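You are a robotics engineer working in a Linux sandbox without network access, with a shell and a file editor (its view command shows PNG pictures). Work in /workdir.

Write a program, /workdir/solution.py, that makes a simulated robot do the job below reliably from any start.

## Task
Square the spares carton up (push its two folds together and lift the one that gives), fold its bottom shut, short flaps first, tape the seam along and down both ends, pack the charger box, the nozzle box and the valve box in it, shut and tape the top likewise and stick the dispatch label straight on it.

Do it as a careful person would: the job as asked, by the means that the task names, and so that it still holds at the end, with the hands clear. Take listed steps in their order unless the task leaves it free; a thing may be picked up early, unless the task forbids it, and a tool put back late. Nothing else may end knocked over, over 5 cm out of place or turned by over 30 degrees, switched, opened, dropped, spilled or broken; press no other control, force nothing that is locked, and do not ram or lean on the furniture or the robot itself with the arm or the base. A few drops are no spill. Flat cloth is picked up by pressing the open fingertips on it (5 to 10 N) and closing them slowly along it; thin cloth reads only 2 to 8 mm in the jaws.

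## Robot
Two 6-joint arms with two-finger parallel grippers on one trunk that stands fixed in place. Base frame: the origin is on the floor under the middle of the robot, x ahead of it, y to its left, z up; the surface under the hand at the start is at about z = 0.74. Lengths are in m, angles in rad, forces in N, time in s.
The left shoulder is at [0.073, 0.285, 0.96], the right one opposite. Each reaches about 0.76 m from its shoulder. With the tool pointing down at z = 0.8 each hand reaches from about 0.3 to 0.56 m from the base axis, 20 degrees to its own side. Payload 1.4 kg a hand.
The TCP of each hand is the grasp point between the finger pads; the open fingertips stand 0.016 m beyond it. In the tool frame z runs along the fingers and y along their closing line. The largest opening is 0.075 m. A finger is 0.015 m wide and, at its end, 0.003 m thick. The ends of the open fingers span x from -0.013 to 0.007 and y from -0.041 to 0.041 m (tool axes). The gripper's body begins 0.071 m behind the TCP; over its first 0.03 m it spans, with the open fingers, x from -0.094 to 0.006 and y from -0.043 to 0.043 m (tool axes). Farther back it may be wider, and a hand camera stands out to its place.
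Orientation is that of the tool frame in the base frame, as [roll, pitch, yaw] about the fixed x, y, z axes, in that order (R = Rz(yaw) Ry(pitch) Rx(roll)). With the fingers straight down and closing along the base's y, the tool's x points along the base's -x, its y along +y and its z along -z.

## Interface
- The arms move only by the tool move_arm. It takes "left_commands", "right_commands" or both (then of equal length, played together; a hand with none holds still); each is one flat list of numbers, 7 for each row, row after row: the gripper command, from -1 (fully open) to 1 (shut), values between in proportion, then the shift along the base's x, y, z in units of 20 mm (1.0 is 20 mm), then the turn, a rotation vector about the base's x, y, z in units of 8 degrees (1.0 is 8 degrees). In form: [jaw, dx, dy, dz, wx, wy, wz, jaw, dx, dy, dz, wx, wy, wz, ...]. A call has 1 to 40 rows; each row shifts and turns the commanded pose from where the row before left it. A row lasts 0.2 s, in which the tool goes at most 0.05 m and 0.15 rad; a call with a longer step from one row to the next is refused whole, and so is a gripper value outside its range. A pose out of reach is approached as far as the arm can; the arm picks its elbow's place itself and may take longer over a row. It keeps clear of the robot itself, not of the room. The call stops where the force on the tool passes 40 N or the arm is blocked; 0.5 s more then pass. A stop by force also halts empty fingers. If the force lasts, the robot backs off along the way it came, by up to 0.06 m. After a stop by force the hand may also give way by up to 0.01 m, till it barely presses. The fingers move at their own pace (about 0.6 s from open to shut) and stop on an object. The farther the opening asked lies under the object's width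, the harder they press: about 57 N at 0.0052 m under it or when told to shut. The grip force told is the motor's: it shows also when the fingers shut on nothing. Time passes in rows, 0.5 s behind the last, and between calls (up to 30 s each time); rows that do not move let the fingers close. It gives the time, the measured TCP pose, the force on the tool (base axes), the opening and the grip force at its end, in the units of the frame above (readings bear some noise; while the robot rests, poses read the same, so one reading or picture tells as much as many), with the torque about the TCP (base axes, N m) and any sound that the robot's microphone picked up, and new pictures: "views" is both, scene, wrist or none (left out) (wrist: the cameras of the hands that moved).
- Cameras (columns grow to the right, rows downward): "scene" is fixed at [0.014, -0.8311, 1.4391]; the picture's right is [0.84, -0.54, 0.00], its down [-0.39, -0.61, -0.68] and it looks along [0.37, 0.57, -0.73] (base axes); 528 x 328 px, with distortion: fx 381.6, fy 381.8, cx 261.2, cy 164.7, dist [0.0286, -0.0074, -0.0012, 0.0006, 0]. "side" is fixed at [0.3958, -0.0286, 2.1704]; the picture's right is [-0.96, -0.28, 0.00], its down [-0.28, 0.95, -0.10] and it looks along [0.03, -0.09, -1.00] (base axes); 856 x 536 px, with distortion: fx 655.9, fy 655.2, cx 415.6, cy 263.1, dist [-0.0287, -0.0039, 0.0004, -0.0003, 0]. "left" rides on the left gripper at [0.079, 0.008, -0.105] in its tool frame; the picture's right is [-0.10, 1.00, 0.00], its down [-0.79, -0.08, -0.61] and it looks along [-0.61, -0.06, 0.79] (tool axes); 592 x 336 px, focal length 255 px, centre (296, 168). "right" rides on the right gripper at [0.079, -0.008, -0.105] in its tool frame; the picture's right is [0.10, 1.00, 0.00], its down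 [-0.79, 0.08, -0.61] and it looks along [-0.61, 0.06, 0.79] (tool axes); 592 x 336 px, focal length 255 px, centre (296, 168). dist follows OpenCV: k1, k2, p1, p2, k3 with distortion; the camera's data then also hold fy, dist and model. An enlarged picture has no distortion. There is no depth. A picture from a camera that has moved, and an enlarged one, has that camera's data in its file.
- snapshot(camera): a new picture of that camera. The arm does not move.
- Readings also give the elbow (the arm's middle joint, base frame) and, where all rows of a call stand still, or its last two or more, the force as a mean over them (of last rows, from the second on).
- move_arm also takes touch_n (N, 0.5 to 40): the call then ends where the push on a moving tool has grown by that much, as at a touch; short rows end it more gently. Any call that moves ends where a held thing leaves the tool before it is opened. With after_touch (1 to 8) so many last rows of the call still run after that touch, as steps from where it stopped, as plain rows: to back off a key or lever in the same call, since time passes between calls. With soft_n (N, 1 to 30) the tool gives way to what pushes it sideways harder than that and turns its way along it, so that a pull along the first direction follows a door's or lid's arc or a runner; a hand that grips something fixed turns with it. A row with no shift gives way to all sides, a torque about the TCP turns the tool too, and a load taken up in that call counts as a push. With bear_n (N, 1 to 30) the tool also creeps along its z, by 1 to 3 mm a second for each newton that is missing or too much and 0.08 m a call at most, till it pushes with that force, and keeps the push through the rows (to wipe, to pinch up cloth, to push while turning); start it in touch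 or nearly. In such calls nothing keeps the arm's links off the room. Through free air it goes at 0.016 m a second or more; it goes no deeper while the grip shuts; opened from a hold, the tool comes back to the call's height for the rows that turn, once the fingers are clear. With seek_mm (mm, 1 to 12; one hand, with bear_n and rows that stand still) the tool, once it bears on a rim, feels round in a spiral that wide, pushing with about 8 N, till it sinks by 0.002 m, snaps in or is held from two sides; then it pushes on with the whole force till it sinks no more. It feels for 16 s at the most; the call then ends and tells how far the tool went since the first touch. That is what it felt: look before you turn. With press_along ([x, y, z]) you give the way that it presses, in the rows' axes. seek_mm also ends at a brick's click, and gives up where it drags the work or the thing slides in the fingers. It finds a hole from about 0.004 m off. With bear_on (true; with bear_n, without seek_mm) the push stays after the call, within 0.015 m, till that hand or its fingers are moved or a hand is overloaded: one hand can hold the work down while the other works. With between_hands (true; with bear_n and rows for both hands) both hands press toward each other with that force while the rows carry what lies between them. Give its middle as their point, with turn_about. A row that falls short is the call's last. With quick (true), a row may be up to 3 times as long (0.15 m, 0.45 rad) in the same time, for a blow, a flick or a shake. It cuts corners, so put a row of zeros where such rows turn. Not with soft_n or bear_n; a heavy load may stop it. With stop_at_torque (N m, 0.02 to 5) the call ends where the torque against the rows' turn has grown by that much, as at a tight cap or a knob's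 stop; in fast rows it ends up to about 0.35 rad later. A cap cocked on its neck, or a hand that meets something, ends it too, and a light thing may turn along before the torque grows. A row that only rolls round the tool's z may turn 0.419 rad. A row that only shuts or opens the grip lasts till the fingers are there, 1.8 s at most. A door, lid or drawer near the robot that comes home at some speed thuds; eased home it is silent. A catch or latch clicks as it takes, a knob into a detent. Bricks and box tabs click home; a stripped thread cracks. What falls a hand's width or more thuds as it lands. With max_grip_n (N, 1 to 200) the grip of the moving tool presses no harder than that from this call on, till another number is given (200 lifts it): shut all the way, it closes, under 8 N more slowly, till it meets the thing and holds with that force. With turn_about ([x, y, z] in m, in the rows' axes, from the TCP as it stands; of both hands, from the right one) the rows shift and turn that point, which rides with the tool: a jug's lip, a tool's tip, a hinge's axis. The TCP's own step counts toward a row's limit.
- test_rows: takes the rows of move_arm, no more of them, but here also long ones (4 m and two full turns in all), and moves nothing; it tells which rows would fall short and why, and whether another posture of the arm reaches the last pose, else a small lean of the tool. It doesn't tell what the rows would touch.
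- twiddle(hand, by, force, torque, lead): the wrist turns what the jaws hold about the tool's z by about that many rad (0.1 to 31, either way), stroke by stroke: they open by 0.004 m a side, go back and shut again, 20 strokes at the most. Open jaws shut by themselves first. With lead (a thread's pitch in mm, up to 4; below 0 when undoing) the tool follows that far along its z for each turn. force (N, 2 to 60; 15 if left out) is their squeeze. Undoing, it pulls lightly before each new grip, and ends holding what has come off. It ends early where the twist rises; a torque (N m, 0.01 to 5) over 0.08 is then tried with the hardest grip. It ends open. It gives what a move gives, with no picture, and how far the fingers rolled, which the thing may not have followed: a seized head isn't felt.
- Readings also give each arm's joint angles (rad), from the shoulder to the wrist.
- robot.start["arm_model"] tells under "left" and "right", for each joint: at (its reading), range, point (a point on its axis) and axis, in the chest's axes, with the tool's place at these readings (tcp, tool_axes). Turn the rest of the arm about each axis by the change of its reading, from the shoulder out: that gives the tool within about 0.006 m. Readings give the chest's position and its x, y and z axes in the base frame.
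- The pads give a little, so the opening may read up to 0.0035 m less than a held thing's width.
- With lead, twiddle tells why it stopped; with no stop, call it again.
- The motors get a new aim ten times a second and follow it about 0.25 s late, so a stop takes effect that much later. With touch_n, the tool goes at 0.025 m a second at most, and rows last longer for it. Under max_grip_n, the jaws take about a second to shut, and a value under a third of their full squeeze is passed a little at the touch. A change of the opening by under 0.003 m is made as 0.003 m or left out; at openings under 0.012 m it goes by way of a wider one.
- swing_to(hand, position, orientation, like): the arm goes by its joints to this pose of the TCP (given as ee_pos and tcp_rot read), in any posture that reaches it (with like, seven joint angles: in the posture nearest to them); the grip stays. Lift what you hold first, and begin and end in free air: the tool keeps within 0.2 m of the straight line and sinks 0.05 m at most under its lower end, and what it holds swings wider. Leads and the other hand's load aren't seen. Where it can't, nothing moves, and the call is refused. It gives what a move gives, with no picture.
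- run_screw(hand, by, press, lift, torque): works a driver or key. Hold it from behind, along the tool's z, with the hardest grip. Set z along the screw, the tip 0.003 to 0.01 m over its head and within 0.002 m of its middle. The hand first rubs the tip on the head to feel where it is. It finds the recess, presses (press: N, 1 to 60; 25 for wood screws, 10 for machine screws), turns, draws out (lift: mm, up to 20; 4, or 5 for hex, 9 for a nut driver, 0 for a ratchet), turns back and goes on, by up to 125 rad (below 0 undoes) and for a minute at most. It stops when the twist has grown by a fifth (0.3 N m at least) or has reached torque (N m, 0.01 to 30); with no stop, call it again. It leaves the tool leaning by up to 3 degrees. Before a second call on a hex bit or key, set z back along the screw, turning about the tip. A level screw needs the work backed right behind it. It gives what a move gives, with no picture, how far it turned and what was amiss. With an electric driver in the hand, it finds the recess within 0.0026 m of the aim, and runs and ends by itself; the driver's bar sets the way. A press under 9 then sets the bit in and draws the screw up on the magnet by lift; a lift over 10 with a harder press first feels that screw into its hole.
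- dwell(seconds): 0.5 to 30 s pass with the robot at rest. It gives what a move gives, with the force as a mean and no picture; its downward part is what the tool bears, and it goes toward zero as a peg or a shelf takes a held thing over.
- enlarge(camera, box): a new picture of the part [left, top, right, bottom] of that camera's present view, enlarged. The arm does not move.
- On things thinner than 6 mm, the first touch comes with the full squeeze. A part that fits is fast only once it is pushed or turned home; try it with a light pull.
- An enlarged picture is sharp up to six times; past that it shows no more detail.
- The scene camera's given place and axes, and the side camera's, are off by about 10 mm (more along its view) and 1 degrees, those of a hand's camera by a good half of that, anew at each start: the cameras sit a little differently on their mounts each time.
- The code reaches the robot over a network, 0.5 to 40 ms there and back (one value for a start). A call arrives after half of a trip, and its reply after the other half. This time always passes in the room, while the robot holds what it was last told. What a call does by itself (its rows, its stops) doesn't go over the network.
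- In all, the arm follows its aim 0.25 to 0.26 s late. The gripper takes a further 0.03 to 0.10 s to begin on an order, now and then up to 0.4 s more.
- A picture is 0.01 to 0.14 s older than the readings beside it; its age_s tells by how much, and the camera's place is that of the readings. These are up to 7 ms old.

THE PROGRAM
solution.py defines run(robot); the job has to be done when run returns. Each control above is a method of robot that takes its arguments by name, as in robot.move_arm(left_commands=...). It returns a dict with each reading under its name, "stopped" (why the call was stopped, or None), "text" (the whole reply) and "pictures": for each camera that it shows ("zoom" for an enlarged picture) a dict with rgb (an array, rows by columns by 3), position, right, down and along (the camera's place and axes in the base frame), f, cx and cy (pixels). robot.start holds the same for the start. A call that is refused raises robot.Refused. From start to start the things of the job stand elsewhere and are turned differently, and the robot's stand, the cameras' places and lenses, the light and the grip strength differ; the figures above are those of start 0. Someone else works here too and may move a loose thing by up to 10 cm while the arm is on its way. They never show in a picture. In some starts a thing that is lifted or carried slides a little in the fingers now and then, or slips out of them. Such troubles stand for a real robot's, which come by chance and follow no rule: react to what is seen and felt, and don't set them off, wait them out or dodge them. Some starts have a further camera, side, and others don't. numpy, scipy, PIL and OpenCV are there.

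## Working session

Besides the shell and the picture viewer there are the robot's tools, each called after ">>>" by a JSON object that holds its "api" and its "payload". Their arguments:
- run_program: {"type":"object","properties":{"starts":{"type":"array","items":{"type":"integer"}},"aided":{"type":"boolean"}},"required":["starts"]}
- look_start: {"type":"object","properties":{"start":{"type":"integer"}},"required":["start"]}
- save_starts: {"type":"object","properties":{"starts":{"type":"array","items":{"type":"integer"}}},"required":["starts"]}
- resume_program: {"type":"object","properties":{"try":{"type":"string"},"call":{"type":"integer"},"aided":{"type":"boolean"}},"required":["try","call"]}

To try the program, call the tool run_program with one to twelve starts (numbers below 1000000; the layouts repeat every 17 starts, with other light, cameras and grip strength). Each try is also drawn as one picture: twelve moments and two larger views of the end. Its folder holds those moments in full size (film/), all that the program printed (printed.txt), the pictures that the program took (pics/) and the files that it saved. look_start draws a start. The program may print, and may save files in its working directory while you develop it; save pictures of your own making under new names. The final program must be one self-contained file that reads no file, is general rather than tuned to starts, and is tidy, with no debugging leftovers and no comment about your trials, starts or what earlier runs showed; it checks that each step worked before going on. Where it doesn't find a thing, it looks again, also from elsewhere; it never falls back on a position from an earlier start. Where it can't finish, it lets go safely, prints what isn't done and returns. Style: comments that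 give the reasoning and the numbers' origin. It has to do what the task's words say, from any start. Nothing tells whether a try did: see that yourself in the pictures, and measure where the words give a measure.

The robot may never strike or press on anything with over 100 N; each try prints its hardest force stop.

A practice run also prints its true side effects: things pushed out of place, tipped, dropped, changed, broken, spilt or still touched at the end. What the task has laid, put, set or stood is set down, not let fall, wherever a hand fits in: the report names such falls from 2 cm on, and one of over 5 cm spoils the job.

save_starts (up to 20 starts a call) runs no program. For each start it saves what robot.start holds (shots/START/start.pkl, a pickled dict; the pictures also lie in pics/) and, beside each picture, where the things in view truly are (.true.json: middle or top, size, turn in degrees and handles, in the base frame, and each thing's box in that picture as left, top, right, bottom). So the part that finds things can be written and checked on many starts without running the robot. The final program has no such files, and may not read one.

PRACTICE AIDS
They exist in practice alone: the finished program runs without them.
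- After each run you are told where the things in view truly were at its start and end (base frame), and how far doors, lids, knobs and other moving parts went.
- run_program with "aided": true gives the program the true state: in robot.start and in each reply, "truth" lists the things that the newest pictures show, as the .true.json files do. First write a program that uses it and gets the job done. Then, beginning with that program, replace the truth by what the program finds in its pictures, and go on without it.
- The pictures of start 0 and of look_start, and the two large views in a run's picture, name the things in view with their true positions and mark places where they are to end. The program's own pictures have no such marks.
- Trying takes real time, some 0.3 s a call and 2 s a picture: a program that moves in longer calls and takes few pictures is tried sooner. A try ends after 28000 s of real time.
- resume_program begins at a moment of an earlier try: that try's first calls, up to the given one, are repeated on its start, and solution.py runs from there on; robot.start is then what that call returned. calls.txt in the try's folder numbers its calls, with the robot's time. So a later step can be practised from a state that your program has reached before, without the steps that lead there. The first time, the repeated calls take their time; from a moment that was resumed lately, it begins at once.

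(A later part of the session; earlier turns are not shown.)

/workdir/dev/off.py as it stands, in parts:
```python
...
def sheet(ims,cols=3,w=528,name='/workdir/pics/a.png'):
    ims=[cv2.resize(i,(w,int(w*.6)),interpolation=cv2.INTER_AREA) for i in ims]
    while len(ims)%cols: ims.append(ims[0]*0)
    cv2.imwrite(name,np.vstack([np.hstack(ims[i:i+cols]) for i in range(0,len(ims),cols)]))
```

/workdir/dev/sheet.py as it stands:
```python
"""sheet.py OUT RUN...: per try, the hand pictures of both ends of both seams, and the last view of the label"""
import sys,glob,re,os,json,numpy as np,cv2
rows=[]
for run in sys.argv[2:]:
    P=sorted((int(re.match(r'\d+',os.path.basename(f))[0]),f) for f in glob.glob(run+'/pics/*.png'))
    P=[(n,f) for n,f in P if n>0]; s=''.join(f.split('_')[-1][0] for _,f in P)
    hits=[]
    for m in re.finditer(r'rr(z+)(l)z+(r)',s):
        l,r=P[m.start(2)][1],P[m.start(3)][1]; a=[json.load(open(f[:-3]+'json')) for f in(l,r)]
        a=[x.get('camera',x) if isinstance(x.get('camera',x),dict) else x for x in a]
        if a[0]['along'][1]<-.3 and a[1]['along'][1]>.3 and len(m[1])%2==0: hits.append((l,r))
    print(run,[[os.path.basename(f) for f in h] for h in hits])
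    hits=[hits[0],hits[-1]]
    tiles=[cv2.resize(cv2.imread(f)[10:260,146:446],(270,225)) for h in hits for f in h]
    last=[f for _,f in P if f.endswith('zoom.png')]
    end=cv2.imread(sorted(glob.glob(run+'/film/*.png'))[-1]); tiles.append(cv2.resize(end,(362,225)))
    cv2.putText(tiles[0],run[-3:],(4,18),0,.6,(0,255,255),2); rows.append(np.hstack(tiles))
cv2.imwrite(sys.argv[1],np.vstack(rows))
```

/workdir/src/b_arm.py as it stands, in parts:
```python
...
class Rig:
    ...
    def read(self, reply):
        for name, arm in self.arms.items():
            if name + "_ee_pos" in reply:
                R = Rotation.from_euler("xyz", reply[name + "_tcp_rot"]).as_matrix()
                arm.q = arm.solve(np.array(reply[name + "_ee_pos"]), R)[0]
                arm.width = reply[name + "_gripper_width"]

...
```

```bash
cd /workdir; python - <<'EOF'
s=open('dev/sheet.py').read()
s=s.replace("r'rr(z+)(l)z+(r)'","r'(?=rr(z+)(l)z*(r))'").replace(" and len(m[1])%2==0"," and len(m[1])>1").replace("a[0]['along'][1]<-.3 and a[1]['along'][1]>.3","a[0]['along'][1]<-.2 and a[1]['along'][1]>.1")
open('dev/sheet.py','w').write(s)
EOF
python dev/sheet.py /tmp/s1.png runs/100_start10{1,2,3,4}; python dev/sheet.py /tmp/s2.png runs/100_start10{5,6,7,8}
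```

```text
runs/100_start101 [['528_left.png', '532_right.png'], ['988_left.png', '992_right.png']]
runs/100_start102 [['498_left.png', '502_right.png'], ['923_left.png', '928_right.png']]
runs/100_start103 [['645_left.png', '649_right.png'], ['1136_left.png', '1140_right.png']]
runs/100_start104 [['528_left.png', '532_right.png'], ['957_left.png', '961_right.png']]
runs/100_start105 [['561_left.png', '565_right.png'], ['1015_left.png', '1020_right.png']]
runs/100_start106 [['508_left.png', '512_right.png'], ['945_left.png', '947_right.png'], ['1069_left.png', '1073_right.png']]
runs/100_start107 [['486_left.png', '490_right.png'], ['950_left.png', '954_right.png']]
runs/100_start108 [['501_left.png', '505_right.png'], ['961_left.png', '965_right.png']]
```

View /tmp/s1.png

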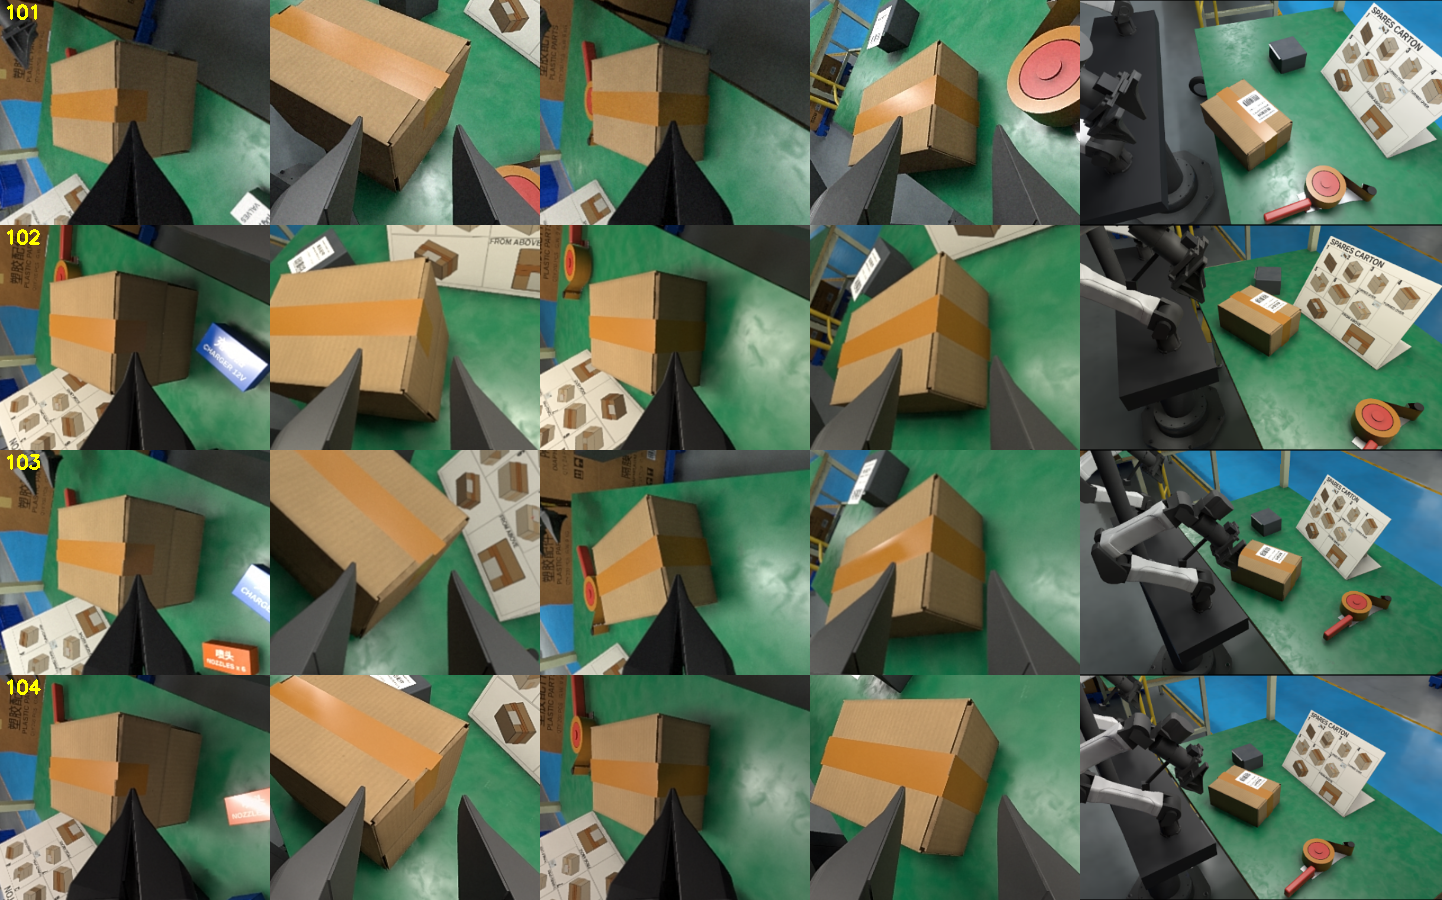

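View /tmp/s2.png

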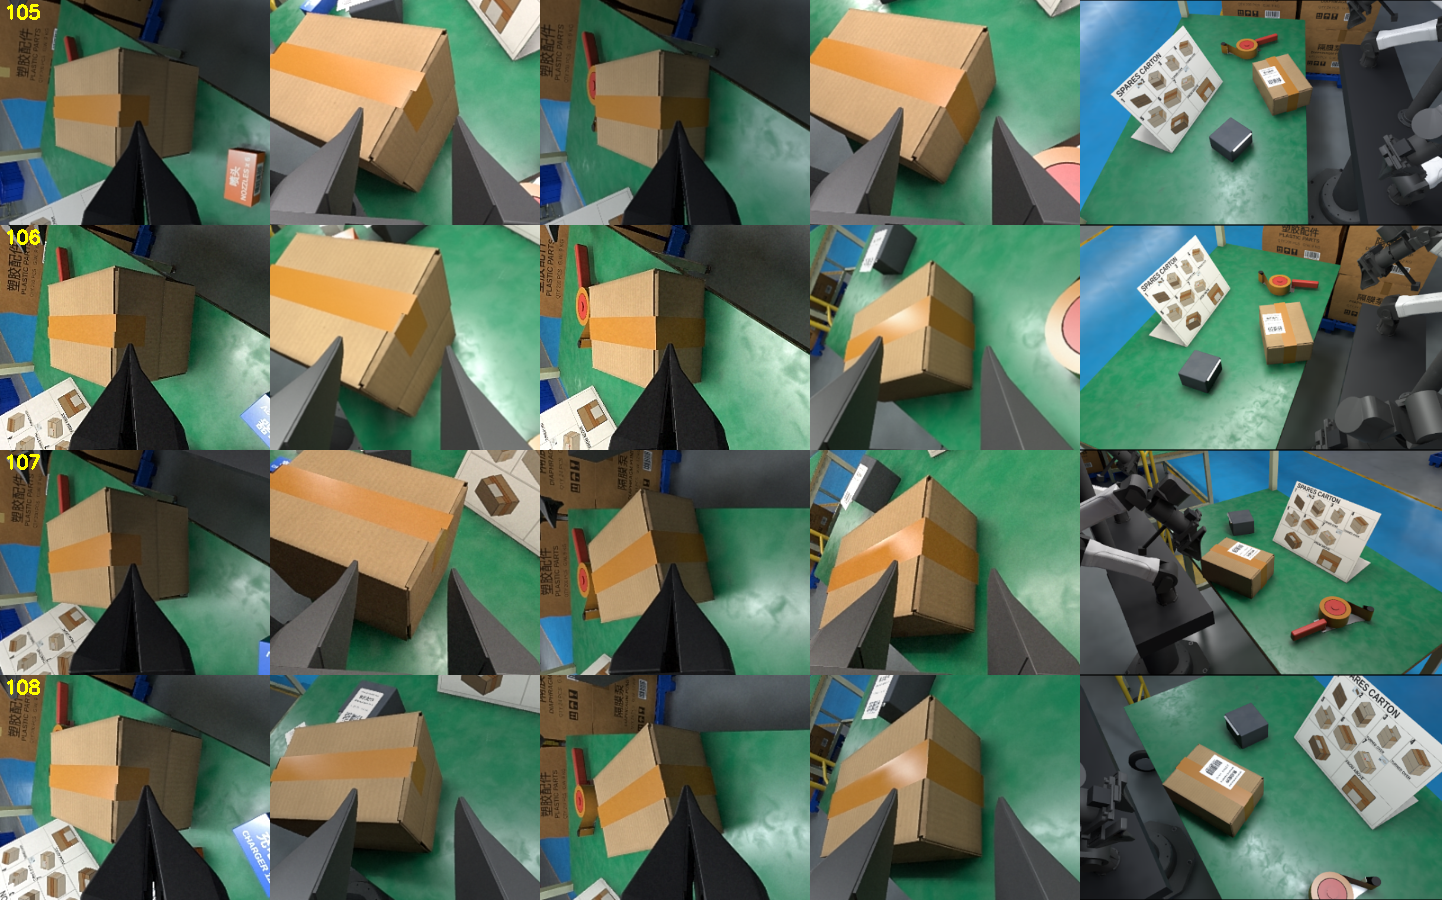

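>>> {"api": "run_program", "payload": {"starts": [109,110,111,112,113,114,115,116]}}

```text
start 109: the program ran to its end; ended at 1728 s after 1039 calls; force stops 0; side effects: none; picture: runs/101_start109/film.png
truly, at the start (base frame, m): spares carton middle [0.356, -0.132, 0.742], turned -76.0 degrees; charger box middle [0.205, 0.171, 0.76], turned -97.0 degrees; spares carton inside top [0.312, -0.143, 0.828], turned -76.0 degrees; nozzle box middle [0.425, 0.226, 0.756], turned -19.0 degrees; valve box middle [0.565, 0.156, 0.758], turned 74.0 degrees; dispatch label middle [0.364, 0.084, 0.815], turned -92.0 degrees; spares carton left bottom flap middle [0.26, -0.12, 0.749], turned to 0.0 degrees (shut 90.0, open 0.0); spares carton left wall middle [0.347, -0.098, 0.749], turned to 2.0 degrees (shut 90.0, open 0.0); spares carton front bottom flap middle [0.265, -0.155, 0.742], turned to 0.0 degrees (shut 90.0, open 0.0); spares carton left top flap middle [0.434, -0.076, 0.749], turned to 0.0 degrees (shut 90.0, open 0.0); spares carton front top flap middle [0.447, -0.109, 0.742], turned to 0.0 degrees (shut 90.0, open 0.0); spares carton back bottom flap middle [0.307, -0.32, 0.752], turned to 0.0 degrees (shut 90.0, open 0.0); spares carton back wall middle [0.398, -0.296, 0.752], turned to 178.0 degrees (shut 90.0, open 0.0); label feeder middle [0.39, 0.084, 0.777], turned -92.0 degrees; spares carton right bottom flap middle [0.319, -0.353, 0.745], turned to -0.0 degrees (shut 90.0, open 0.0); spares carton right wall middle [0.406, -0.331, 0.745], turned to 2.0 degrees (shut 90.0, open 0.0)
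truly, at the end (base frame, m): spares carton middle [0.469, -0.173, 0.792], turned -66.0 degrees; charger box middle [0.37, -0.253, 0.767], turned -75.0 degrees; nozzle box middle [0.446, -0.243, 0.763], turned -67.0 degrees; valve box middle [0.389, -0.267, 0.805], turned 23.0 degrees; dispatch label middle [0.427, -0.194, 0.845], turned -156.0 degrees; spares carton back top flap middle [0.351, -0.228, 0.843], turned to 90.2 degrees (shut 90.0, open 0.0); spares carton back wall middle [0.311, -0.245, 0.792], turned to 90.7 degrees (shut 90.0, open 0.0); spares carton right top flap middle [0.422, -0.281, 0.839], turned to 90.0 degrees (shut 90.0, open 0.0); spares carton left top flap middle [0.358, -0.137, 0.838], turned to 92.1 degrees (shut 90.0, open 0.0); spares carton front top flap middle [0.43, -0.19, 0.843], turned to 90.3 degrees (shut 90.0, open 0.0); spares carton back bottom flap middle [0.351, -0.228, 0.742], turned to 90.0 degrees (shut 90.0, open 0.0); spares carton right wall middle [0.44, -0.32, 0.792], turned to 89.3 degrees (shut 90.0, open 0.0); spares carton left wall middle [0.34, -0.098, 0.792], turned to 89.3 degrees (shut 90.0, open 0.0); spares carton left bottom flap middle [0.358, -0.137, 0.747], turned to 91.6 degrees (shut 90.0, open 0.0); label feeder middle [0.39, 0.084, 0.777], turned -92.0 degrees; spares carton front bottom flap middle [0.43, -0.19, 0.742], turned to 90.0 degrees (shut 90.0, open 0.0)
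truly, parts that move: spares carton left bottom flap turns from 90 (shut) to 0 (open) degrees: 0 at the start, 0 to 162.3 on the way, 91.6 at the end; spares carton left wall turns from 90 (shut) to 0 (open) degrees: 2 at the start, 2 to 135 on the way, 89.3 at the end; spares carton front bottom flap turns from 90 (shut) to 0 (open) degrees: 0 at the start, -5.1 to 90.3 on the way, 90 at the end; spares carton left top flap turns from 90 (shut) to 0 (open) degrees: 0 at the start, 0 to 157.6 on the way, 92.1 at the end; spares carton front top flap turns from 90 (shut) to 0 (open) degrees: 0 at the start, -6.4 to 90.3 on the way, 90.3 at the end; spares carton back bottom flap turns from 90 (shut) to 0 (open) degrees: 0 at the start, -27.8 to 90.3 on the way, 90 at the end; spares carton back wall turns from 90 (shut) to 0 (open) degrees: 178 at the start, 45 to 178 on the way, 90.7 at the end; spares carton right bottom flap turns from 90 (shut) to 0 (open) degrees: -0 at the start, -0.1 to 149.6 on the way, 89.7 at the end
The carton is packed, taped and labelled.

start 110: the program ran to its end; ended at 2020 s after 1159 calls; force stops 0; side effects: none; picture: runs/101_start110/film.png
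truly, at the start (base frame, m): spares carton middle [0.292, -0.15, 0.742], turned -64.0 degrees; charger box middle [0.525, 0.242, 0.76], turned -161.0 degrees; spares carton inside top [0.252, -0.17, 0.828], turned -64.0 degrees; nozzle box middle [0.248, 0.149, 0.756], turned 68.0 degrees; valve box middle [0.347, 0.23, 0.758], turned 90.0 degrees; dispatch label middle [0.381, 0.084, 0.815], turned -86.0 degrees; label feeder middle [0.407, 0.086, 0.777], turned -86.0 degrees; spares carton left wall middle [0.277, -0.119, 0.749], turned to 2.0 degrees (shut 90.0, open 0.0); spares carton front top flap middle [0.377, -0.11, 0.742], turned to 0.0 degrees (shut 90.0, open 0.0); spares carton back wall middle [0.366, -0.303, 0.752], turned to 178.0 degrees (shut 90.0, open 0.0); spares carton left top flap middle [0.358, -0.08, 0.749], turned to 0.0 degrees (shut 90.0, open 0.0); spares carton back top flap middle [0.45, -0.263, 0.752], turned to 0.0 degrees (shut 90.0, open 0.0); spares carton front bottom flap middle [0.208, -0.191, 0.742], turned to 0.0 degrees (shut 90.0, open 0.0); spares carton left bottom flap middle [0.196, -0.158, 0.749], turned to 0.0 degrees (shut 90.0, open 0.0); spares carton back bottom flap middle [0.281, -0.344, 0.752], turned to 0.0 degrees (shut 90.0, open 0.0); spares carton right bottom flap middle [0.3, -0.374, 0.745], turned to -0.0 degrees (shut 90.0, open 0.0)
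truly, at the end (base frame, m): spares carton middle [0.428, -0.182, 0.792], turned -63.0 degrees; charger box middle [0.335, -0.265, 0.767], turned 114.0 degrees; spares carton inside top [0.351, -0.221, 0.748], turned -63.0 degrees; nozzle box middle [0.396, -0.224, 0.762], turned -64.0 degrees; valve box middle [0.34, -0.259, 0.805], turned 27.0 degrees; dispatch label middle [0.394, -0.202, 0.845], turned -153.0 degrees; spares carton back top flap middle [0.313, -0.242, 0.843], turned to 90.2 degrees (shut 90.0, open 0.0); spares carton back wall middle [0.274, -0.262, 0.792], turned to 90.7 degrees (shut 90.0, open 0.0); spares carton right top flap middle [0.386, -0.292, 0.839], turned to 90.0 degrees (shut 90.0, open 0.0); spares carton left top flap middle [0.316, -0.151, 0.834], turned to 96.3 degrees (shut 90.0, open 0.0); spares carton front top flap middle [0.39, -0.201, 0.843], turned to 90.2 degrees (shut 90.0, open 0.0); spares carton back bottom flap middle [0.313, -0.242, 0.742], turned to 90.0 degrees (shut 90.0, open 0.0); spares carton right wall middle [0.406, -0.331, 0.792], turned to 89.3 degrees (shut 90.0, open 0.0); spares carton left wall middle [0.296, -0.113, 0.792], turned to 89.3 degrees (shut 90.0, open 0.0); spares carton left bottom flap middle [0.316, -0.151, 0.745], turned to 89.7 degrees (shut 90.0, open 0.0); spares carton front bottom flap middle [0.39, -0.201, 0.742], turned to 90.0 degrees (shut 90.0, open 0.0)
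truly, parts that move: spares carton left wall turns from 90 (shut) to 0 (open) degrees: 2 at the start, 2 to 135 on the way, 89.3 at the end; spares carton front top flap turns from 90 (shut) to 0 (open) degrees: 0 at the start, -8.6 to 90.3 on the way, 90.2 at the end; spares carton back wall turns from 90 (shut) to 0 (open) degrees: 178 at the start, 45 to 178 on the way, 90.7 at the end; spares carton left top flap turns from 90 (shut) to 0 (open) degrees: 0 at the start, 0 to 165.5 on the way, 96.3 at the end; spares carton back top flap turns from 90 (shut) to 0 (open) degrees: 0 at the start, -5.2 to 90.3 on the way, 90.2 at the end; spares carton front bottom flap turns from 90 (shut) to 0 (open) degrees: 0 at the start, -4.9 to 90.3 on the way, 90 at the end; spares carton left bottom flap turns from 90 (shut) to 0 (open) degrees: 0 at the start, 0 to 156.4 on the way, 89.7 at the end; spares carton back bottom flap turns from 90 (shut) to 0 (open) degrees: 0 at the start, -28.5 to 90.3 on the way, 90 at the end
pack_box: the nozzle box was not found
The carton is packed, taped and labelled.

start 111: the program ran to its end; ended at 1603 s after 1036 calls; force stops 0; side effects: none; picture: runs/101_start111/film.png
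truly, at the start (base frame, m): spares carton middle [0.495, -0.235, 0.742], turned -90.0 degrees; charger box middle [0.421, 0.123, 0.76], turned 141.0 degrees; spares carton inside top [0.45, -0.235, 0.828], turned -90.0 degrees; nozzle box middle [0.486, 0.005, 0.756], turned 114.0 degrees; valve box middle [0.581, 0.149, 0.758], turned -85.0 degrees; dispatch label middle [0.63, -0.03, 0.815], turned -90.0 degrees; spares carton left bottom flap middle [0.405, -0.2, 0.749], turned to 0.0 degrees (shut 90.0, open 0.0); spares carton front bottom flap middle [0.401, -0.235, 0.742], turned to 0.0 degrees (shut 90.0, open 0.0); spares carton left wall middle [0.495, -0.2, 0.749], turned to 2.0 degrees (shut 90.0, open 0.0); spares carton back bottom flap middle [0.401, -0.405, 0.752], turned to 0.0 degrees (shut 90.0, open 0.0); spares carton right bottom flap middle [0.405, -0.44, 0.745], turned to -0.0 degrees (shut 90.0, open 0.0); spares carton left top flap middle [0.585, -0.2, 0.749], turned to 0.0 degrees (shut 90.0, open 0.0); spares carton back wall middle [0.495, -0.405, 0.752], turned to 178.0 degrees (shut 90.0, open 0.0); spares carton front top flap middle [0.589, -0.235, 0.742], turned to 0.0 degrees (shut 90.0, open 0.0); spares carton right wall middle [0.495, -0.44, 0.745], turned to 2.0 degrees (shut 90.0, open 0.0); spares carton back top flap middle [0.589, -0.405, 0.752], turned to 0.0 degrees (shut 90.0, open 0.0)
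truly, at the end (base frame, m): spares carton middle [0.506, -0.179, 0.792], turned -65.0 degrees; charger box middle [0.405, -0.248, 0.766], turned -65.0 degrees; nozzle box middle [0.495, -0.253, 0.763], turned 124.0 degrees; valve box middle [0.41, -0.24, 0.804], turned 26.0 degrees; dispatch label middle [0.464, -0.205, 0.845], turned -154.0 degrees; spares carton back top flap middle [0.389, -0.237, 0.843], turned to 90.1 degrees (shut 90.0, open 0.0); spares carton back wall middle [0.35, -0.256, 0.792], turned to 90.8 degrees (shut 90.0, open 0.0); spares carton left top flap middle [0.395, -0.146, 0.838], turned to 92.0 degrees (shut 90.0, open 0.0); spares carton right top flap middle [0.462, -0.288, 0.839], turned to 90.0 degrees (shut 90.0, open 0.0); spares carton back bottom flap middle [0.389, -0.237, 0.742], turned to 90.0 degrees (shut 90.0, open 0.0); spares carton front top flap middle [0.467, -0.197, 0.843], turned to 90.2 degrees (shut 90.0, open 0.0); spares carton left wall middle [0.376, -0.107, 0.792], turned to 89.2 degrees (shut 90.0, open 0.0); spares carton right wall middle [0.48, -0.327, 0.792], turned to 89.2 degrees (shut 90.0, open 0.0); spares carton left bottom flap middle [0.395, -0.146, 0.745], turned to 89.7 degrees (shut 90.0, open 0.0); spares carton front bottom flap middle [0.467, -0.197, 0.742], turned to 90.0 degrees (shut 90.0, open 0.0)
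truly, parts that move: spares carton left bottom flap turns from 90 (shut) to 0 (open) degrees: 0 at the start, 0 to 156.8 on the way, 89.7 at the end; spares carton front bottom flap turns from 90 (shut) to 0 (open) degrees: 0 at the start, -5.4 to 90.3 on the way, 90 at the end; spares carton left wall turns from 90 (shut) to 0 (open) degrees: 2 at the start, 2 to 135 on the way, 89.2 at the end; spares carton back bottom flap turns from 90 (shut) to 0 (open) degrees: 0 at the start, -6 to 90.4 on the way, 90 at the end; spares carton right bottom flap turns from 90 (shut) to 0 (open) degrees: -0 at the start, -0 to 154.1 on the way, 89.7 at the end; spares carton left top flap turns from 90 (shut) to 0 (open) degrees: 0 at the start, 0 to 156.7 on the way, 92 at the end; spares carton back wall turns from 90 (shut) to 0 (open) degrees: 178 at the start, 45 to 178 on the way, 90.8 at the end; spares carton front top flap turns from 90 (shut) to 0 (open) degrees: 0 at the start, -2.7 to 90.3 on the way, 90.2 at the end
The carton is packed, taped and labelled.

start 112: the program ran to its end; ended at 1502 s after 965 calls; force stops 0; side effects: none; picture: runs/101_start112/film.png
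truly, at the start (base frame, m): spares carton middle [0.445, -0.135, 0.742], turned -90.0 degrees; charger box middle [0.581, 0.213, 0.76], turned -68.0 degrees; spares carton inside top [0.4, -0.135, 0.828], turned -90.0 degrees; nozzle box middle [0.454, 0.089, 0.756], turned -167.0 degrees; valve box middle [0.403, 0.227, 0.758], turned -20.0 degrees; dispatch label middle [0.58, 0.07, 0.815], turned -90.0 degrees; spares carton left bottom flap middle [0.355, -0.1, 0.749], turned to 0.0 degrees (shut 90.0, open 0.0); spares carton front bottom flap middle [0.351, -0.135, 0.742], turned to 0.0 degrees (shut 90.0, open 0.0); spares carton left wall middle [0.445, -0.1, 0.749], turned to 2.0 degrees (shut 90.0, open 0.0); spares carton back bottom flap middle [0.351, -0.305, 0.752], turned to 0.0 degrees (shut 90.0, open 0.0); spares carton left top flap middle [0.535, -0.1, 0.749], turned to 0.0 degrees (shut 90.0, open 0.0); spares carton back wall middle [0.445, -0.305, 0.752], turned to 178.0 degrees (shut 90.0, open 0.0); spares carton right bottom flap middle [0.355, -0.34, 0.745], turned to -0.0 degrees (shut 90.0, open 0.0); spares carton front top flap middle [0.539, -0.135, 0.742], turned to 0.0 degrees (shut 90.0, open 0.0); spares carton right wall middle [0.445, -0.34, 0.745], turned to 2.0 degrees (shut 90.0, open 0.0); spares carton back top flap middle [0.539, -0.305, 0.752], turned to 0.0 degrees (shut 90.0, open 0.0)
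truly, at the end (base frame, m): spares carton middle [0.463, -0.163, 0.792], turned -63.0 degrees; charger box middle [0.371, -0.249, 0.767], turned -67.0 degrees; spares carton inside top [0.386, -0.203, 0.748], turned -63.0 degrees; nozzle box middle [0.447, -0.232, 0.763], turned 127.0 degrees; valve box middle [0.385, -0.263, 0.805], turned -152.0 degrees; dispatch label middle [0.426, -0.189, 0.845], turned -153.0 degrees; spares carton back top flap middle [0.348, -0.225, 0.843], turned to 90.1 degrees (shut 90.0, open 0.0); spares carton back wall middle [0.31, -0.245, 0.792], turned to 90.7 degrees (shut 90.0, open 0.0); spares carton right top flap middle [0.422, -0.274, 0.839], turned to 89.8 degrees (shut 90.0, open 0.0); spares carton left top flap middle [0.351, -0.134, 0.834], turned to 97.0 degrees (shut 90.0, open 0.0); spares carton front top flap middle [0.425, -0.183, 0.843], turned to 90.1 degrees (shut 90.0, open 0.0); spares carton back bottom flap middle [0.348, -0.225, 0.742], turned to 90.0 degrees (shut 90.0, open 0.0); spares carton right wall middle [0.443, -0.313, 0.792], turned to 89.3 degrees (shut 90.0, open 0.0); spares carton left wall middle [0.331, -0.096, 0.792], turned to 89.3 degrees (shut 90.0, open 0.0); spares carton left bottom flap middle [0.351, -0.134, 0.75], turned to 95.1 degrees (shut 90.0, open 0.0); spares carton front bottom flap middle [0.425, -0.183, 0.742], turned to 90.0 degrees (shut 90.0, open 0.0)
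truly, parts that move: spares carton left bottom flap turns from 90 (shut) to 0 (open) degrees: 0 at the start, 0 to 164.5 on the way, 95.1 at the end; spares carton front bottom flap turns from 90 (shut) to 0 (open) degrees: 0 at the start, -5.5 to 90.5 on the way, 90 at the end; spares carton left wall turns from 90 (shut) to 0 (open) degrees: 2 at the start, 2 to 135 on the way, 89.3 at the end; spares carton back bottom flap turns from 90 (shut) to 0 (open) degrees: 0 at the start, -27.6 to 90.4 on the way, 90 at the end; spares carton left top flap turns from 90 (shut) to 0 (open) degrees: 0 at the start, -1.4 to 164.8 on the way, 97 at the end; spares carton back wall turns from 90 (shut) to 0 (open) degrees: 178 at the start, 45 to 178 on the way, 90.7 at the end; spares carton right bottom flap turns from 90 (shut) to 0 (open) degrees: -0 at the start, -0 to 151.4 on the way, 89.7 at the end; spares carton front top flap turns from 90 (shut) to 0 (open) degrees: 0 at the start, -11.2 to 90.3 on the way, 90.1 at the end
The carton is packed, taped and labelled.

start 113: the program ran to its end; ended at 1681 s after 1040 calls; force stops 0; side effects: none; picture: runs/101_start113/film.png
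truly, at the start (base frame, m): spares carton middle [0.371, -0.146, 0.742], turned -97.0 degrees; charger box middle [0.301, 0.107, 0.76], turned -82.0 degrees; spares carton inside top [0.327, -0.141, 0.828], turned -97.0 degrees; nozzle box middle [0.459, 0.054, 0.756], turned 70.0 degrees; valve box middle [0.378, 0.246, 0.758], turned 113.0 degrees; dispatch label middle [0.578, 0.09, 0.815], turned -119.0 degrees; spares carton left wall middle [0.375, -0.111, 0.749], turned to 2.0 degrees (shut 90.0, open 0.0); spares carton front bottom flap middle [0.278, -0.135, 0.742], turned to 0.0 degrees (shut 90.0, open 0.0); spares carton left bottom flap middle [0.286, -0.101, 0.749], turned to 0.0 degrees (shut 90.0, open 0.0); spares carton back wall middle [0.351, -0.315, 0.752], turned to 178.0 degrees (shut 90.0, open 0.0); spares carton front top flap middle [0.464, -0.157, 0.742], turned to 0.0 degrees (shut 90.0, open 0.0); spares carton left top flap middle [0.465, -0.122, 0.749], turned to 0.0 degrees (shut 90.0, open 0.0); spares carton back bottom flap middle [0.258, -0.304, 0.752], turned to 0.0 degrees (shut 90.0, open 0.0); spares carton back top flap middle [0.445, -0.326, 0.752], turned to 0.0 degrees (shut 90.0, open 0.0); spares carton right wall middle [0.347, -0.35, 0.745], turned to 2.0 degrees (shut 90.0, open 0.0); spares carton right bottom flap middle [0.258, -0.339, 0.745], turned to -0.0 degrees (shut 90.0, open 0.0)
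truly, at the end (base frame, m): spares carton middle [0.466, -0.149, 0.792], turned -57.0 degrees; charger box middle [0.381, -0.244, 0.767], turned -67.0 degrees; spares carton inside top [0.393, -0.195, 0.748], turned -57.0 degrees; nozzle box middle [0.459, -0.222, 0.763], turned 131.0 degrees; valve box middle [0.397, -0.26, 0.805], turned 33.0 degrees; dispatch label middle [0.433, -0.171, 0.845], turned -147.0 degrees; spares carton back top flap middle [0.357, -0.221, 0.843], turned to 90.1 degrees (shut 90.0, open 0.0); spares carton back wall middle [0.321, -0.244, 0.792], turned to 90.9 degrees (shut 90.0, open 0.0); spares carton left top flap middle [0.351, -0.13, 0.838], turned to 91.0 degrees (shut 90.0, open 0.0); spares carton right top flap middle [0.435, -0.263, 0.839], turned to 90.0 degrees (shut 90.0, open 0.0); spares carton front top flap middle [0.429, -0.172, 0.843], turned to 90.2 degrees (shut 90.0, open 0.0); spares carton back bottom flap middle [0.357, -0.221, 0.742], turned to 90.0 degrees (shut 90.0, open 0.0); spares carton left wall middle [0.328, -0.094, 0.792], turned to 89.1 degrees (shut 90.0, open 0.0); spares carton right wall middle [0.459, -0.299, 0.792], turned to 89.1 degrees (shut 90.0, open 0.0); spares carton left bottom flap middle [0.351, -0.13, 0.747], turned to 91.9 degrees (shut 90.0, open 0.0); spares carton front bottom flap middle [0.429, -0.172, 0.742], turned to 90.0 degrees (shut 90.0, open 0.0)
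truly, parts that move: spares carton left wall turns from 90 (shut) to 0 (open) degrees: 2 at the start, 2 to 135 on the way, 89.1 at the end; spares carton front bottom flap turns from 90 (shut) to 0 (open) degrees: 0 at the start, -5 to 90.3 on the way, 90 at the end; spares carton left bottom flap turns from 90 (shut) to 0 (open) degrees: 0 at the start, 0 to 160.5 on the way, 91.9 at the end; spares carton back wall turns from 90 (shut) to 0 (open) degrees: 178 at the start, 45 to 178 on the way, 90.9 at the end; spares carton front top flap turns from 90 (shut) to 0 (open) degrees: 0 at the start, -12.4 to 90.3 on the way, 90.2 at the end; spares carton left top flap turns from 90 (shut) to 0 (open) degrees: 0 at the start, 0 to 155.8 on the way, 91 at the end; spares carton back bottom flap turns from 90 (shut) to 0 (open) degrees: 0 at the start, -28.8 to 90.3 on the way, 90 at the end; spares carton back top flap turns from 90 (shut) to 0 (open) degrees: 0 at the start, -4.8 to 90.3 on the way, 90.1 at the end
pack_box: the carton is not where it was
The carton is packed, taped and labelled.

start 114: the program ran to its end; ended at 1732 s after 1127 calls; force stops 0; side effects: none; picture: runs/101_start114/film.png
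truly, at the start (base frame, m): spares carton middle [0.416, -0.243, 0.742], turned -1.0 degrees; charger box middle [0.33, 0.023, 0.76], turned -151.0 degrees; spares carton inside top [0.416, -0.288, 0.828], turned -1.0 degrees; nozzle box middle [0.572, 0.191, 0.756], turned 147.0 degrees; valve box middle [0.483, -0.001, 0.758], turned 110.0 degrees; dispatch label middle [0.589, -0.006, 0.815], turned -79.0 degrees; spares carton left wall middle [0.381, -0.243, 0.749], turned to 2.0 degrees (shut 90.0, open 0.0); spares carton left bottom flap middle [0.38, -0.333, 0.749], turned to 0.0 degrees (shut 90.0, open 0.0); spares carton front bottom flap middle [0.415, -0.337, 0.742], turned to 0.0 degrees (shut 90.0, open 0.0); spares carton left top flap middle [0.382, -0.153, 0.749], turned to 0.0 degrees (shut 90.0, open 0.0); spares carton front top flap middle [0.417, -0.149, 0.742], turned to 0.0 degrees (shut 90.0, open 0.0); spares carton back wall middle [0.586, -0.245, 0.752], turned to 178.0 degrees (shut 90.0, open 0.0); spares carton back bottom flap middle [0.585, -0.339, 0.752], turned to 0.0 degrees (shut 90.0, open 0.0); spares carton back top flap middle [0.587, -0.151, 0.752], turned to 0.0 degrees (shut 90.0, open 0.0); spares carton right top flap middle [0.622, -0.155, 0.745], turned to -0.0 degrees (shut 90.0, open 0.0)
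truly, at the end (base frame, m): spares carton middle [0.474, -0.176, 0.792], turned -64.0 degrees; charger box middle [0.376, -0.248, 0.766], turned 116.0 degrees; spares carton inside top [0.396, -0.215, 0.748], turned -64.0 degrees; nozzle box middle [0.442, -0.219, 0.762], turned 116.0 degrees; valve box middle [0.388, -0.257, 0.805], turned 26.0 degrees; dispatch label middle [0.441, -0.197, 0.845], turned -154.0 degrees; spares carton back top flap middle [0.357, -0.235, 0.843], turned to 90.2 degrees (shut 90.0, open 0.0); spares carton back wall middle [0.318, -0.254, 0.792], turned to 90.5 degrees (shut 90.0, open 0.0); spares carton right top flap middle [0.43, -0.286, 0.839], turned to 89.9 degrees (shut 90.0, open 0.0); spares carton left top flap middle [0.362, -0.144, 0.839], turned to 89.9 degrees (shut 90.0, open 0.0); spares carton front top flap middle [0.435, -0.195, 0.843], turned to 90.2 degrees (shut 90.0, open 0.0); spares carton back bottom flap middle [0.357, -0.235, 0.742], turned to 90.0 degrees (shut 90.0, open 0.0); spares carton right wall middle [0.45, -0.325, 0.792], turned to 89.5 degrees (shut 90.0, open 0.0); spares carton left wall middle [0.343, -0.106, 0.792], turned to 89.5 degrees (shut 90.0, open 0.0); spares carton left bottom flap middle [0.362, -0.144, 0.747], turned to 91.8 degrees (shut 90.0, open 0.0); spares carton front bottom flap middle [0.435, -0.195, 0.742], turned to 90.0 degrees (shut 90.0, open 0.0)
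truly, parts that move: spares carton left wall turns from 90 (shut) to 0 (open) degrees: 2 at the start, 2 to 135 on the way, 89.5 at the end; spares carton left bottom flap turns from 90 (shut) to 0 (open) degrees: 0 at the start, -0.2 to 160 on the way, 91.8 at the end; spares carton front bottom flap turns from 90 (shut) to 0 (open) degrees: 0 at the start, -5 to 90.4 on the way, 90 at the end; spares carton left top flap turns from 90 (shut) to 0 (open) degrees: 0 at the start, 0 to 153.9 on the way, 89.9 at the end; spares carton front top flap turns from 90 (shut) to 0 (open) degrees: 0 at the start, -10.3 to 90.3 on the way, 90.2 at the end; spares carton back wall turns from 90 (shut) to 0 (open) degrees: 178 at the start, 45 to 178 on the way, 90.5 at the end; spares carton back bottom flap turns from 90 (shut) to 0 (open) degrees: 0 at the start, -28.9 to 90.3 on the way, 90 at the end; spares carton back top flap turns from 90 (shut) to 0 (open) degrees: 0 at the start, -5.2 to 90.3 on the way, 90.2 at the end
Not done: put the tape gun back

start 115: the program ran to its end; ended at 1622 s after 1050 calls; force stops 0; side effects: none; picture: runs/101_start115/film.png
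truly, at the start (base frame, m): spares carton middle [0.416, -0.183, 0.742], turned -78.0 degrees; charger box middle [0.542, 0.272, 0.76], turned 33.0 degrees; spares carton inside top [0.373, -0.193, 0.828], turned -78.0 degrees; nozzle box middle [0.34, 0.076, 0.756], turned -5.0 degrees; valve box middle [0.349, 0.194, 0.758], turned 171.0 degrees; dispatch label middle [0.598, 0.122, 0.815], turned -84.0 degrees; spares carton left bottom flap middle [0.321, -0.168, 0.749], turned to 0.0 degrees (shut 90.0, open 0.0); spares carton front bottom flap middle [0.325, -0.203, 0.742], turned to 0.0 degrees (shut 90.0, open 0.0); spares carton left wall middle [0.409, -0.149, 0.749], turned to 2.0 degrees (shut 90.0, open 0.0); spares carton left top flap middle [0.497, -0.13, 0.749], turned to 0.0 degrees (shut 90.0, open 0.0); spares carton front top flap middle [0.508, -0.164, 0.742], turned to 0.0 degrees (shut 90.0, open 0.0); spares carton back bottom flap middle [0.36, -0.369, 0.752], turned to 0.0 degrees (shut 90.0, open 0.0); label feeder middle [0.624, 0.125, 0.777], turned -84.0 degrees; spares carton back wall middle [0.452, -0.349, 0.752], turned to 178.0 degrees (shut 90.0, open 0.0); spares carton right bottom flap middle [0.371, -0.403, 0.745], turned to -0.0 degrees (shut 90.0, open 0.0); spares carton back top flap middle [0.543, -0.33, 0.752], turned to 0.0 degrees (shut 90.0, open 0.0)
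truly, at the end (base frame, m): spares carton middle [0.479, -0.174, 0.792], turned -65.0 degrees; charger box middle [0.379, -0.251, 0.766], turned -60.0 degrees; spares carton inside top [0.401, -0.212, 0.748], turned -65.0 degrees; nozzle box middle [0.448, -0.217, 0.762], turned -64.0 degrees; valve box middle [0.392, -0.255, 0.805], turned 28.0 degrees; dispatch label middle [0.442, -0.199, 0.845], turned -155.0 degrees; spares carton back top flap middle [0.362, -0.232, 0.843], turned to 90.2 degrees (shut 90.0, open 0.0); spares carton back wall middle [0.323, -0.251, 0.792], turned to 90.6 degrees (shut 90.0, open 0.0); spares carton right top flap middle [0.435, -0.284, 0.839], turned to 89.9 degrees (shut 90.0, open 0.0); spares carton left top flap middle [0.368, -0.141, 0.839], turned to 90.0 degrees (shut 90.0, open 0.0); spares carton front top flap middle [0.44, -0.193, 0.843], turned to 90.2 degrees (shut 90.0, open 0.0); spares carton back bottom flap middle [0.362, -0.232, 0.742], turned to 90.0 degrees (shut 90.0, open 0.0); spares carton right wall middle [0.453, -0.323, 0.792], turned to 89.3 degrees (shut 90.0, open 0.0); spares carton left wall middle [0.349, -0.103, 0.792], turned to 89.3 degrees (shut 90.0, open 0.0); spares carton left bottom flap middle [0.368, -0.141, 0.745], turned to 89.7 degrees (shut 90.0, open 0.0); spares carton front bottom flap middle [0.44, -0.193, 0.742], turned to 90.0 degrees (shut 90.0, open 0.0)
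truly, parts that move: spares carton left bottom flap turns from 90 (shut) to 0 (open) degrees: 0 at the start, 0 to 147.3 on the way, 89.7 at the end; spares carton front bottom flap turns from 90 (shut) to 0 (open) degrees: 0 at the start, -5.2 to 90.3 on the way, 90 at the end; spares carton left wall turns from 90 (shut) to 0 (open) degrees: 2 at the start, 2 to 135 on the way, 89.3 at the end; spares carton left top flap turns from 90 (shut) to 0 (open) degrees: 0 at the start, 0 to 154.2 on the way, 90 at the end; spares carton front top flap turns from 90 (shut) to 0 (open) degrees: 0 at the start, -8.7 to 90.3 on the way, 90.2 at the end; spares carton back bottom flap turns from 90 (shut) to 0 (open) degrees: 0 at the start, -27.9 to 90.3 on the way, 90 at the end; spares carton back wall turns from 90 (shut) to 0 (open) degrees: 178 at the start, 45 to 178 on the way, 90.6 at the end; spares carton right bottom flap turns from 90 (shut) to 0 (open) degrees: -0 at the start, -0 to 152.3 on the way, 89.7 at the end
pack_box: the charger box was moved
pack_box: a move was stopped: stopped in row 1 (left hand): the held thing left the tool; the commanded pose is now the measured one
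put_back: the left hand has lost its hold
The carton is packed, taped and labelled.

start 116: the program ran to its end; ended at 1649 s after 1056 calls; force stops 0; side effects: none; picture: runs/101_start116/film.png
truly, at the start (base frame, m): spares carton middle [0.398, -0.179, 0.742], turned -57.0 degrees; charger box middle [0.344, 0.135, 0.76], turned -53.0 degrees; spares carton inside top [0.361, -0.204, 0.828], turned -57.0 degrees; nozzle box middle [0.465, 0.128, 0.756], turned -168.0 degrees; valve box middle [0.6, 0.209, 0.758], turned 57.0 degrees; dispatch label middle [0.582, 0.055, 0.815], turned -94.0 degrees; spares carton left wall middle [0.379, -0.15, 0.749], turned to 2.0 degrees (shut 90.0, open 0.0); spares carton left bottom flap middle [0.304, -0.2, 0.749], turned to 0.0 degrees (shut 90.0, open 0.0); spares carton front bottom flap middle [0.32, -0.231, 0.742], turned to 0.0 degrees (shut 90.0, open 0.0); spares carton left top flap middle [0.454, -0.1, 0.749], turned to 0.0 degrees (shut 90.0, open 0.0); spares carton front top flap middle [0.477, -0.128, 0.742], turned to 0.0 degrees (shut 90.0, open 0.0); spares carton back wall middle [0.492, -0.321, 0.752], turned to 178.0 degrees (shut 90.0, open 0.0); spares carton back bottom flap middle [0.414, -0.373, 0.752], turned to 0.0 degrees (shut 90.0, open 0.0); spares carton back top flap middle [0.57, -0.269, 0.752], turned to 0.0 degrees (shut 90.0, open 0.0); label feeder middle [0.608, 0.053, 0.777], turned -94.0 degrees
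truly, at the end (base frame, m): spares carton middle [0.462, -0.169, 0.792], turned -62.0 degrees; charger box middle [0.368, -0.249, 0.766], turned -64.0 degrees; nozzle box middle [0.45, -0.236, 0.763], turned 131.0 degrees; valve box middle [0.38, -0.253, 0.805], turned 30.0 degrees; dispatch label middle [0.43, -0.196, 0.845], turned -153.0 degrees; spares carton back top flap middle [0.347, -0.231, 0.843], turned to 90.2 degrees (shut 90.0, open 0.0); spares carton back wall middle [0.309, -0.251, 0.792], turned to 90.5 degrees (shut 90.0, open 0.0); spares carton right top flap middle [0.422, -0.28, 0.839], turned to 90.0 degrees (shut 90.0, open 0.0); spares carton left top flap middle [0.349, -0.14, 0.837], turned to 93.2 degrees (shut 90.0, open 0.0); spares carton front top flap middle [0.424, -0.189, 0.843], turned to 90.2 degrees (shut 90.0, open 0.0); spares carton back bottom flap middle [0.347, -0.231, 0.742], turned to 90.0 degrees (shut 90.0, open 0.0); spares carton right wall middle [0.442, -0.318, 0.792], turned to 89.5 degrees (shut 90.0, open 0.0); spares carton left wall middle [0.329, -0.102, 0.792], turned to 89.5 degrees (shut 90.0, open 0.0); spares carton left bottom flap middle [0.349, -0.14, 0.749], turned to 94.5 degrees (shut 90.0, open 0.0); spares carton front bottom flap middle [0.424, -0.189, 0.742], turned to 90.0 degrees (shut 90.0, open 0.0)
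truly, parts that move: spares carton left wall turns from 90 (shut) to 0 (open) degrees: 2 at the start, 2 to 135 on the way, 89.5 at the end; spares carton left bottom flap turns from 90 (shut) to 0 (open) degrees: 0 at the start, 0 to 165.7 on the way, 94.5 at the end; spares carton front bottom flap turns from 90 (shut) to 0 (open) degrees: 0 at the start, -4.8 to 90.3 on the way, 90 at the end; spares carton left top flap turns from 90 (shut) to 0 (open) degrees: 0 at the start, 0 to 159.5 on the way, 93.2 at the end; spares carton front top flap turns from 90 (shut) to 0 (open) degrees: 0 at the start, -8.8 to 90.3 on the way, 90.2 at the end; spares carton back wall turns from 90 (shut) to 0 (open) degrees: 178 at the start, 45 to 178 on the way, 90.5 at the end; spares carton back bottom flap turns from 90 (shut) to 0 (open) degrees: 0 at the start, -29 to 90.3 on the way, 90 at the end; spares carton back top flap turns from 90 (shut) to 0 (open) degrees: 0 at the start, -4.4 to 90.3 on the way, 90.2 at the end
shut: a flap is stuck
pack_box: the charger box was moved
The carton is packed, taped and labelled.
```

```bash
cd /workdir; md5sum solution.py; cat runs/101_start114/printed.txt; tail -3 runs/101_start114/calls.txt; python dev/sheet.py /tmp/s1.png runs/101_start1{09,10,11,12}; python dev/sheet.py /tmp/s2.png runs/101_start11{3,4,5,6}; grep -n -E "gun" runs/098_start46/log.txt | cut -c1-150 | tail -32
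```

```text
1e182e1505b2084cfc4660ecb619f2fa  solution.py
Not done: put the tape gun back
1125 1726.0 s enlarge
1126 1726.0 s enlarge
1127 1731.8 s move_arm
runs/101_start109 [['552_left.png', '556_right.png'], ['993_left.png', '997_right.png']]
runs/101_start110 [['505_left.png', '509_right.png'], ['537_left.png', '538_right.png'], ['1134_left.png', '1138_right.png']]
runs/101_start111 [['510_left.png', '514_right.png'], ['558_left.png', '559_right.png'], ['1010_left.png', '1014_right.png']]
runs/101_start112 [['520_left.png', '524_right.png'], ['917_left.png', '921_right.png']]
runs/101_start113 [['513_left.png', '517_right.png'], ['1013_left.png', '1017_right.png']]
runs/101_start114 [['558_left.png', '562_right.png'], ['984_left.png', '988_right.png']]
runs/101_start115 [['500_left.png', '504_right.png'], ['1024_left.png', '1028_right.png']]
runs/101_start116 [['556_left.png', '560_right.png'], ['1027_left.png', '1031_right.png']]
2:[68 138s] gun 2,3,1(0.87 248) fee -4,1,-0(0.58 308) lea 1,1,-0(0.59 389) cha -3,1,0(0.91 492) noz -3,2,1(0.87 125) val -4,1,-0(0.69 298) [ 0.4 -0.2]
147:[479 679s] refresh gun x 0.536 y -0.663 yaw 19 (0.85 198) | gun 3,3,1(0.85 198)
148:[479 679s] shift gun [-0.12  0.04 10.  ] 1.0 |  |
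150:[482 684s] glance gun x 0.537 y -0.663 yaw 19 (0.79 151) | gun 3,3,1(0.79 151)
151:[495 701s] refresh gun x 0.433 y -0.630 yaw 29 (0.70 173) | gun 1,5,1(0.70 173)
162:[523 731s] glance gun x 0.433 y -0.632 yaw 29 (0.88 174) | gun 1,3,1(0.88 174)
220:[606 849s] refresh gun x 0.432 y -0.637 yaw 29 (0.78 227) | gun 1,4,1(0.78 227)
357:[1010 1373s] refresh gun x 0.434 y -0.636 yaw 29 (0.73 123) | gun 3,5,1(0.73 123)
366:[1032 1397s] glance gun x 0.433 y -0.637 yaw 29 (0.89 177) | gun 1,4,1(0.89 177)
426:[1113 1506s] refresh gun x 0.434 y -0.639 yaw 29 (0.74 216) | gun 1,3,1(0.74 216)
442:[1175 1618s] refresh gun x 0.436 y -0.637 yaw 29 (0.88 174) | gun 2,5,1(0.88 174)
444:[1178 1623s] glance gun x 0.435 y -0.638 yaw 29 (0.77 149) | gun 2,3,1(0.77 149)
445:[1191 1640s] refresh gun x 0.524 y -0.663 yaw 19 (0.85 236) | gun 4,6,1(0.85 236)
446:[1191 1640s] DONE tidy_gun 2 |  |
447:[1196 1644s] refresh gun x 0.522 y -0.664 yaw 19 (0.73 157) | gun 3,5,1(0.73 157)
448:[1196 1644s] DONE tidy_gun 2 |  |
449:[1197 1651s] END [] gun 3,5,1(0.73 157)
```

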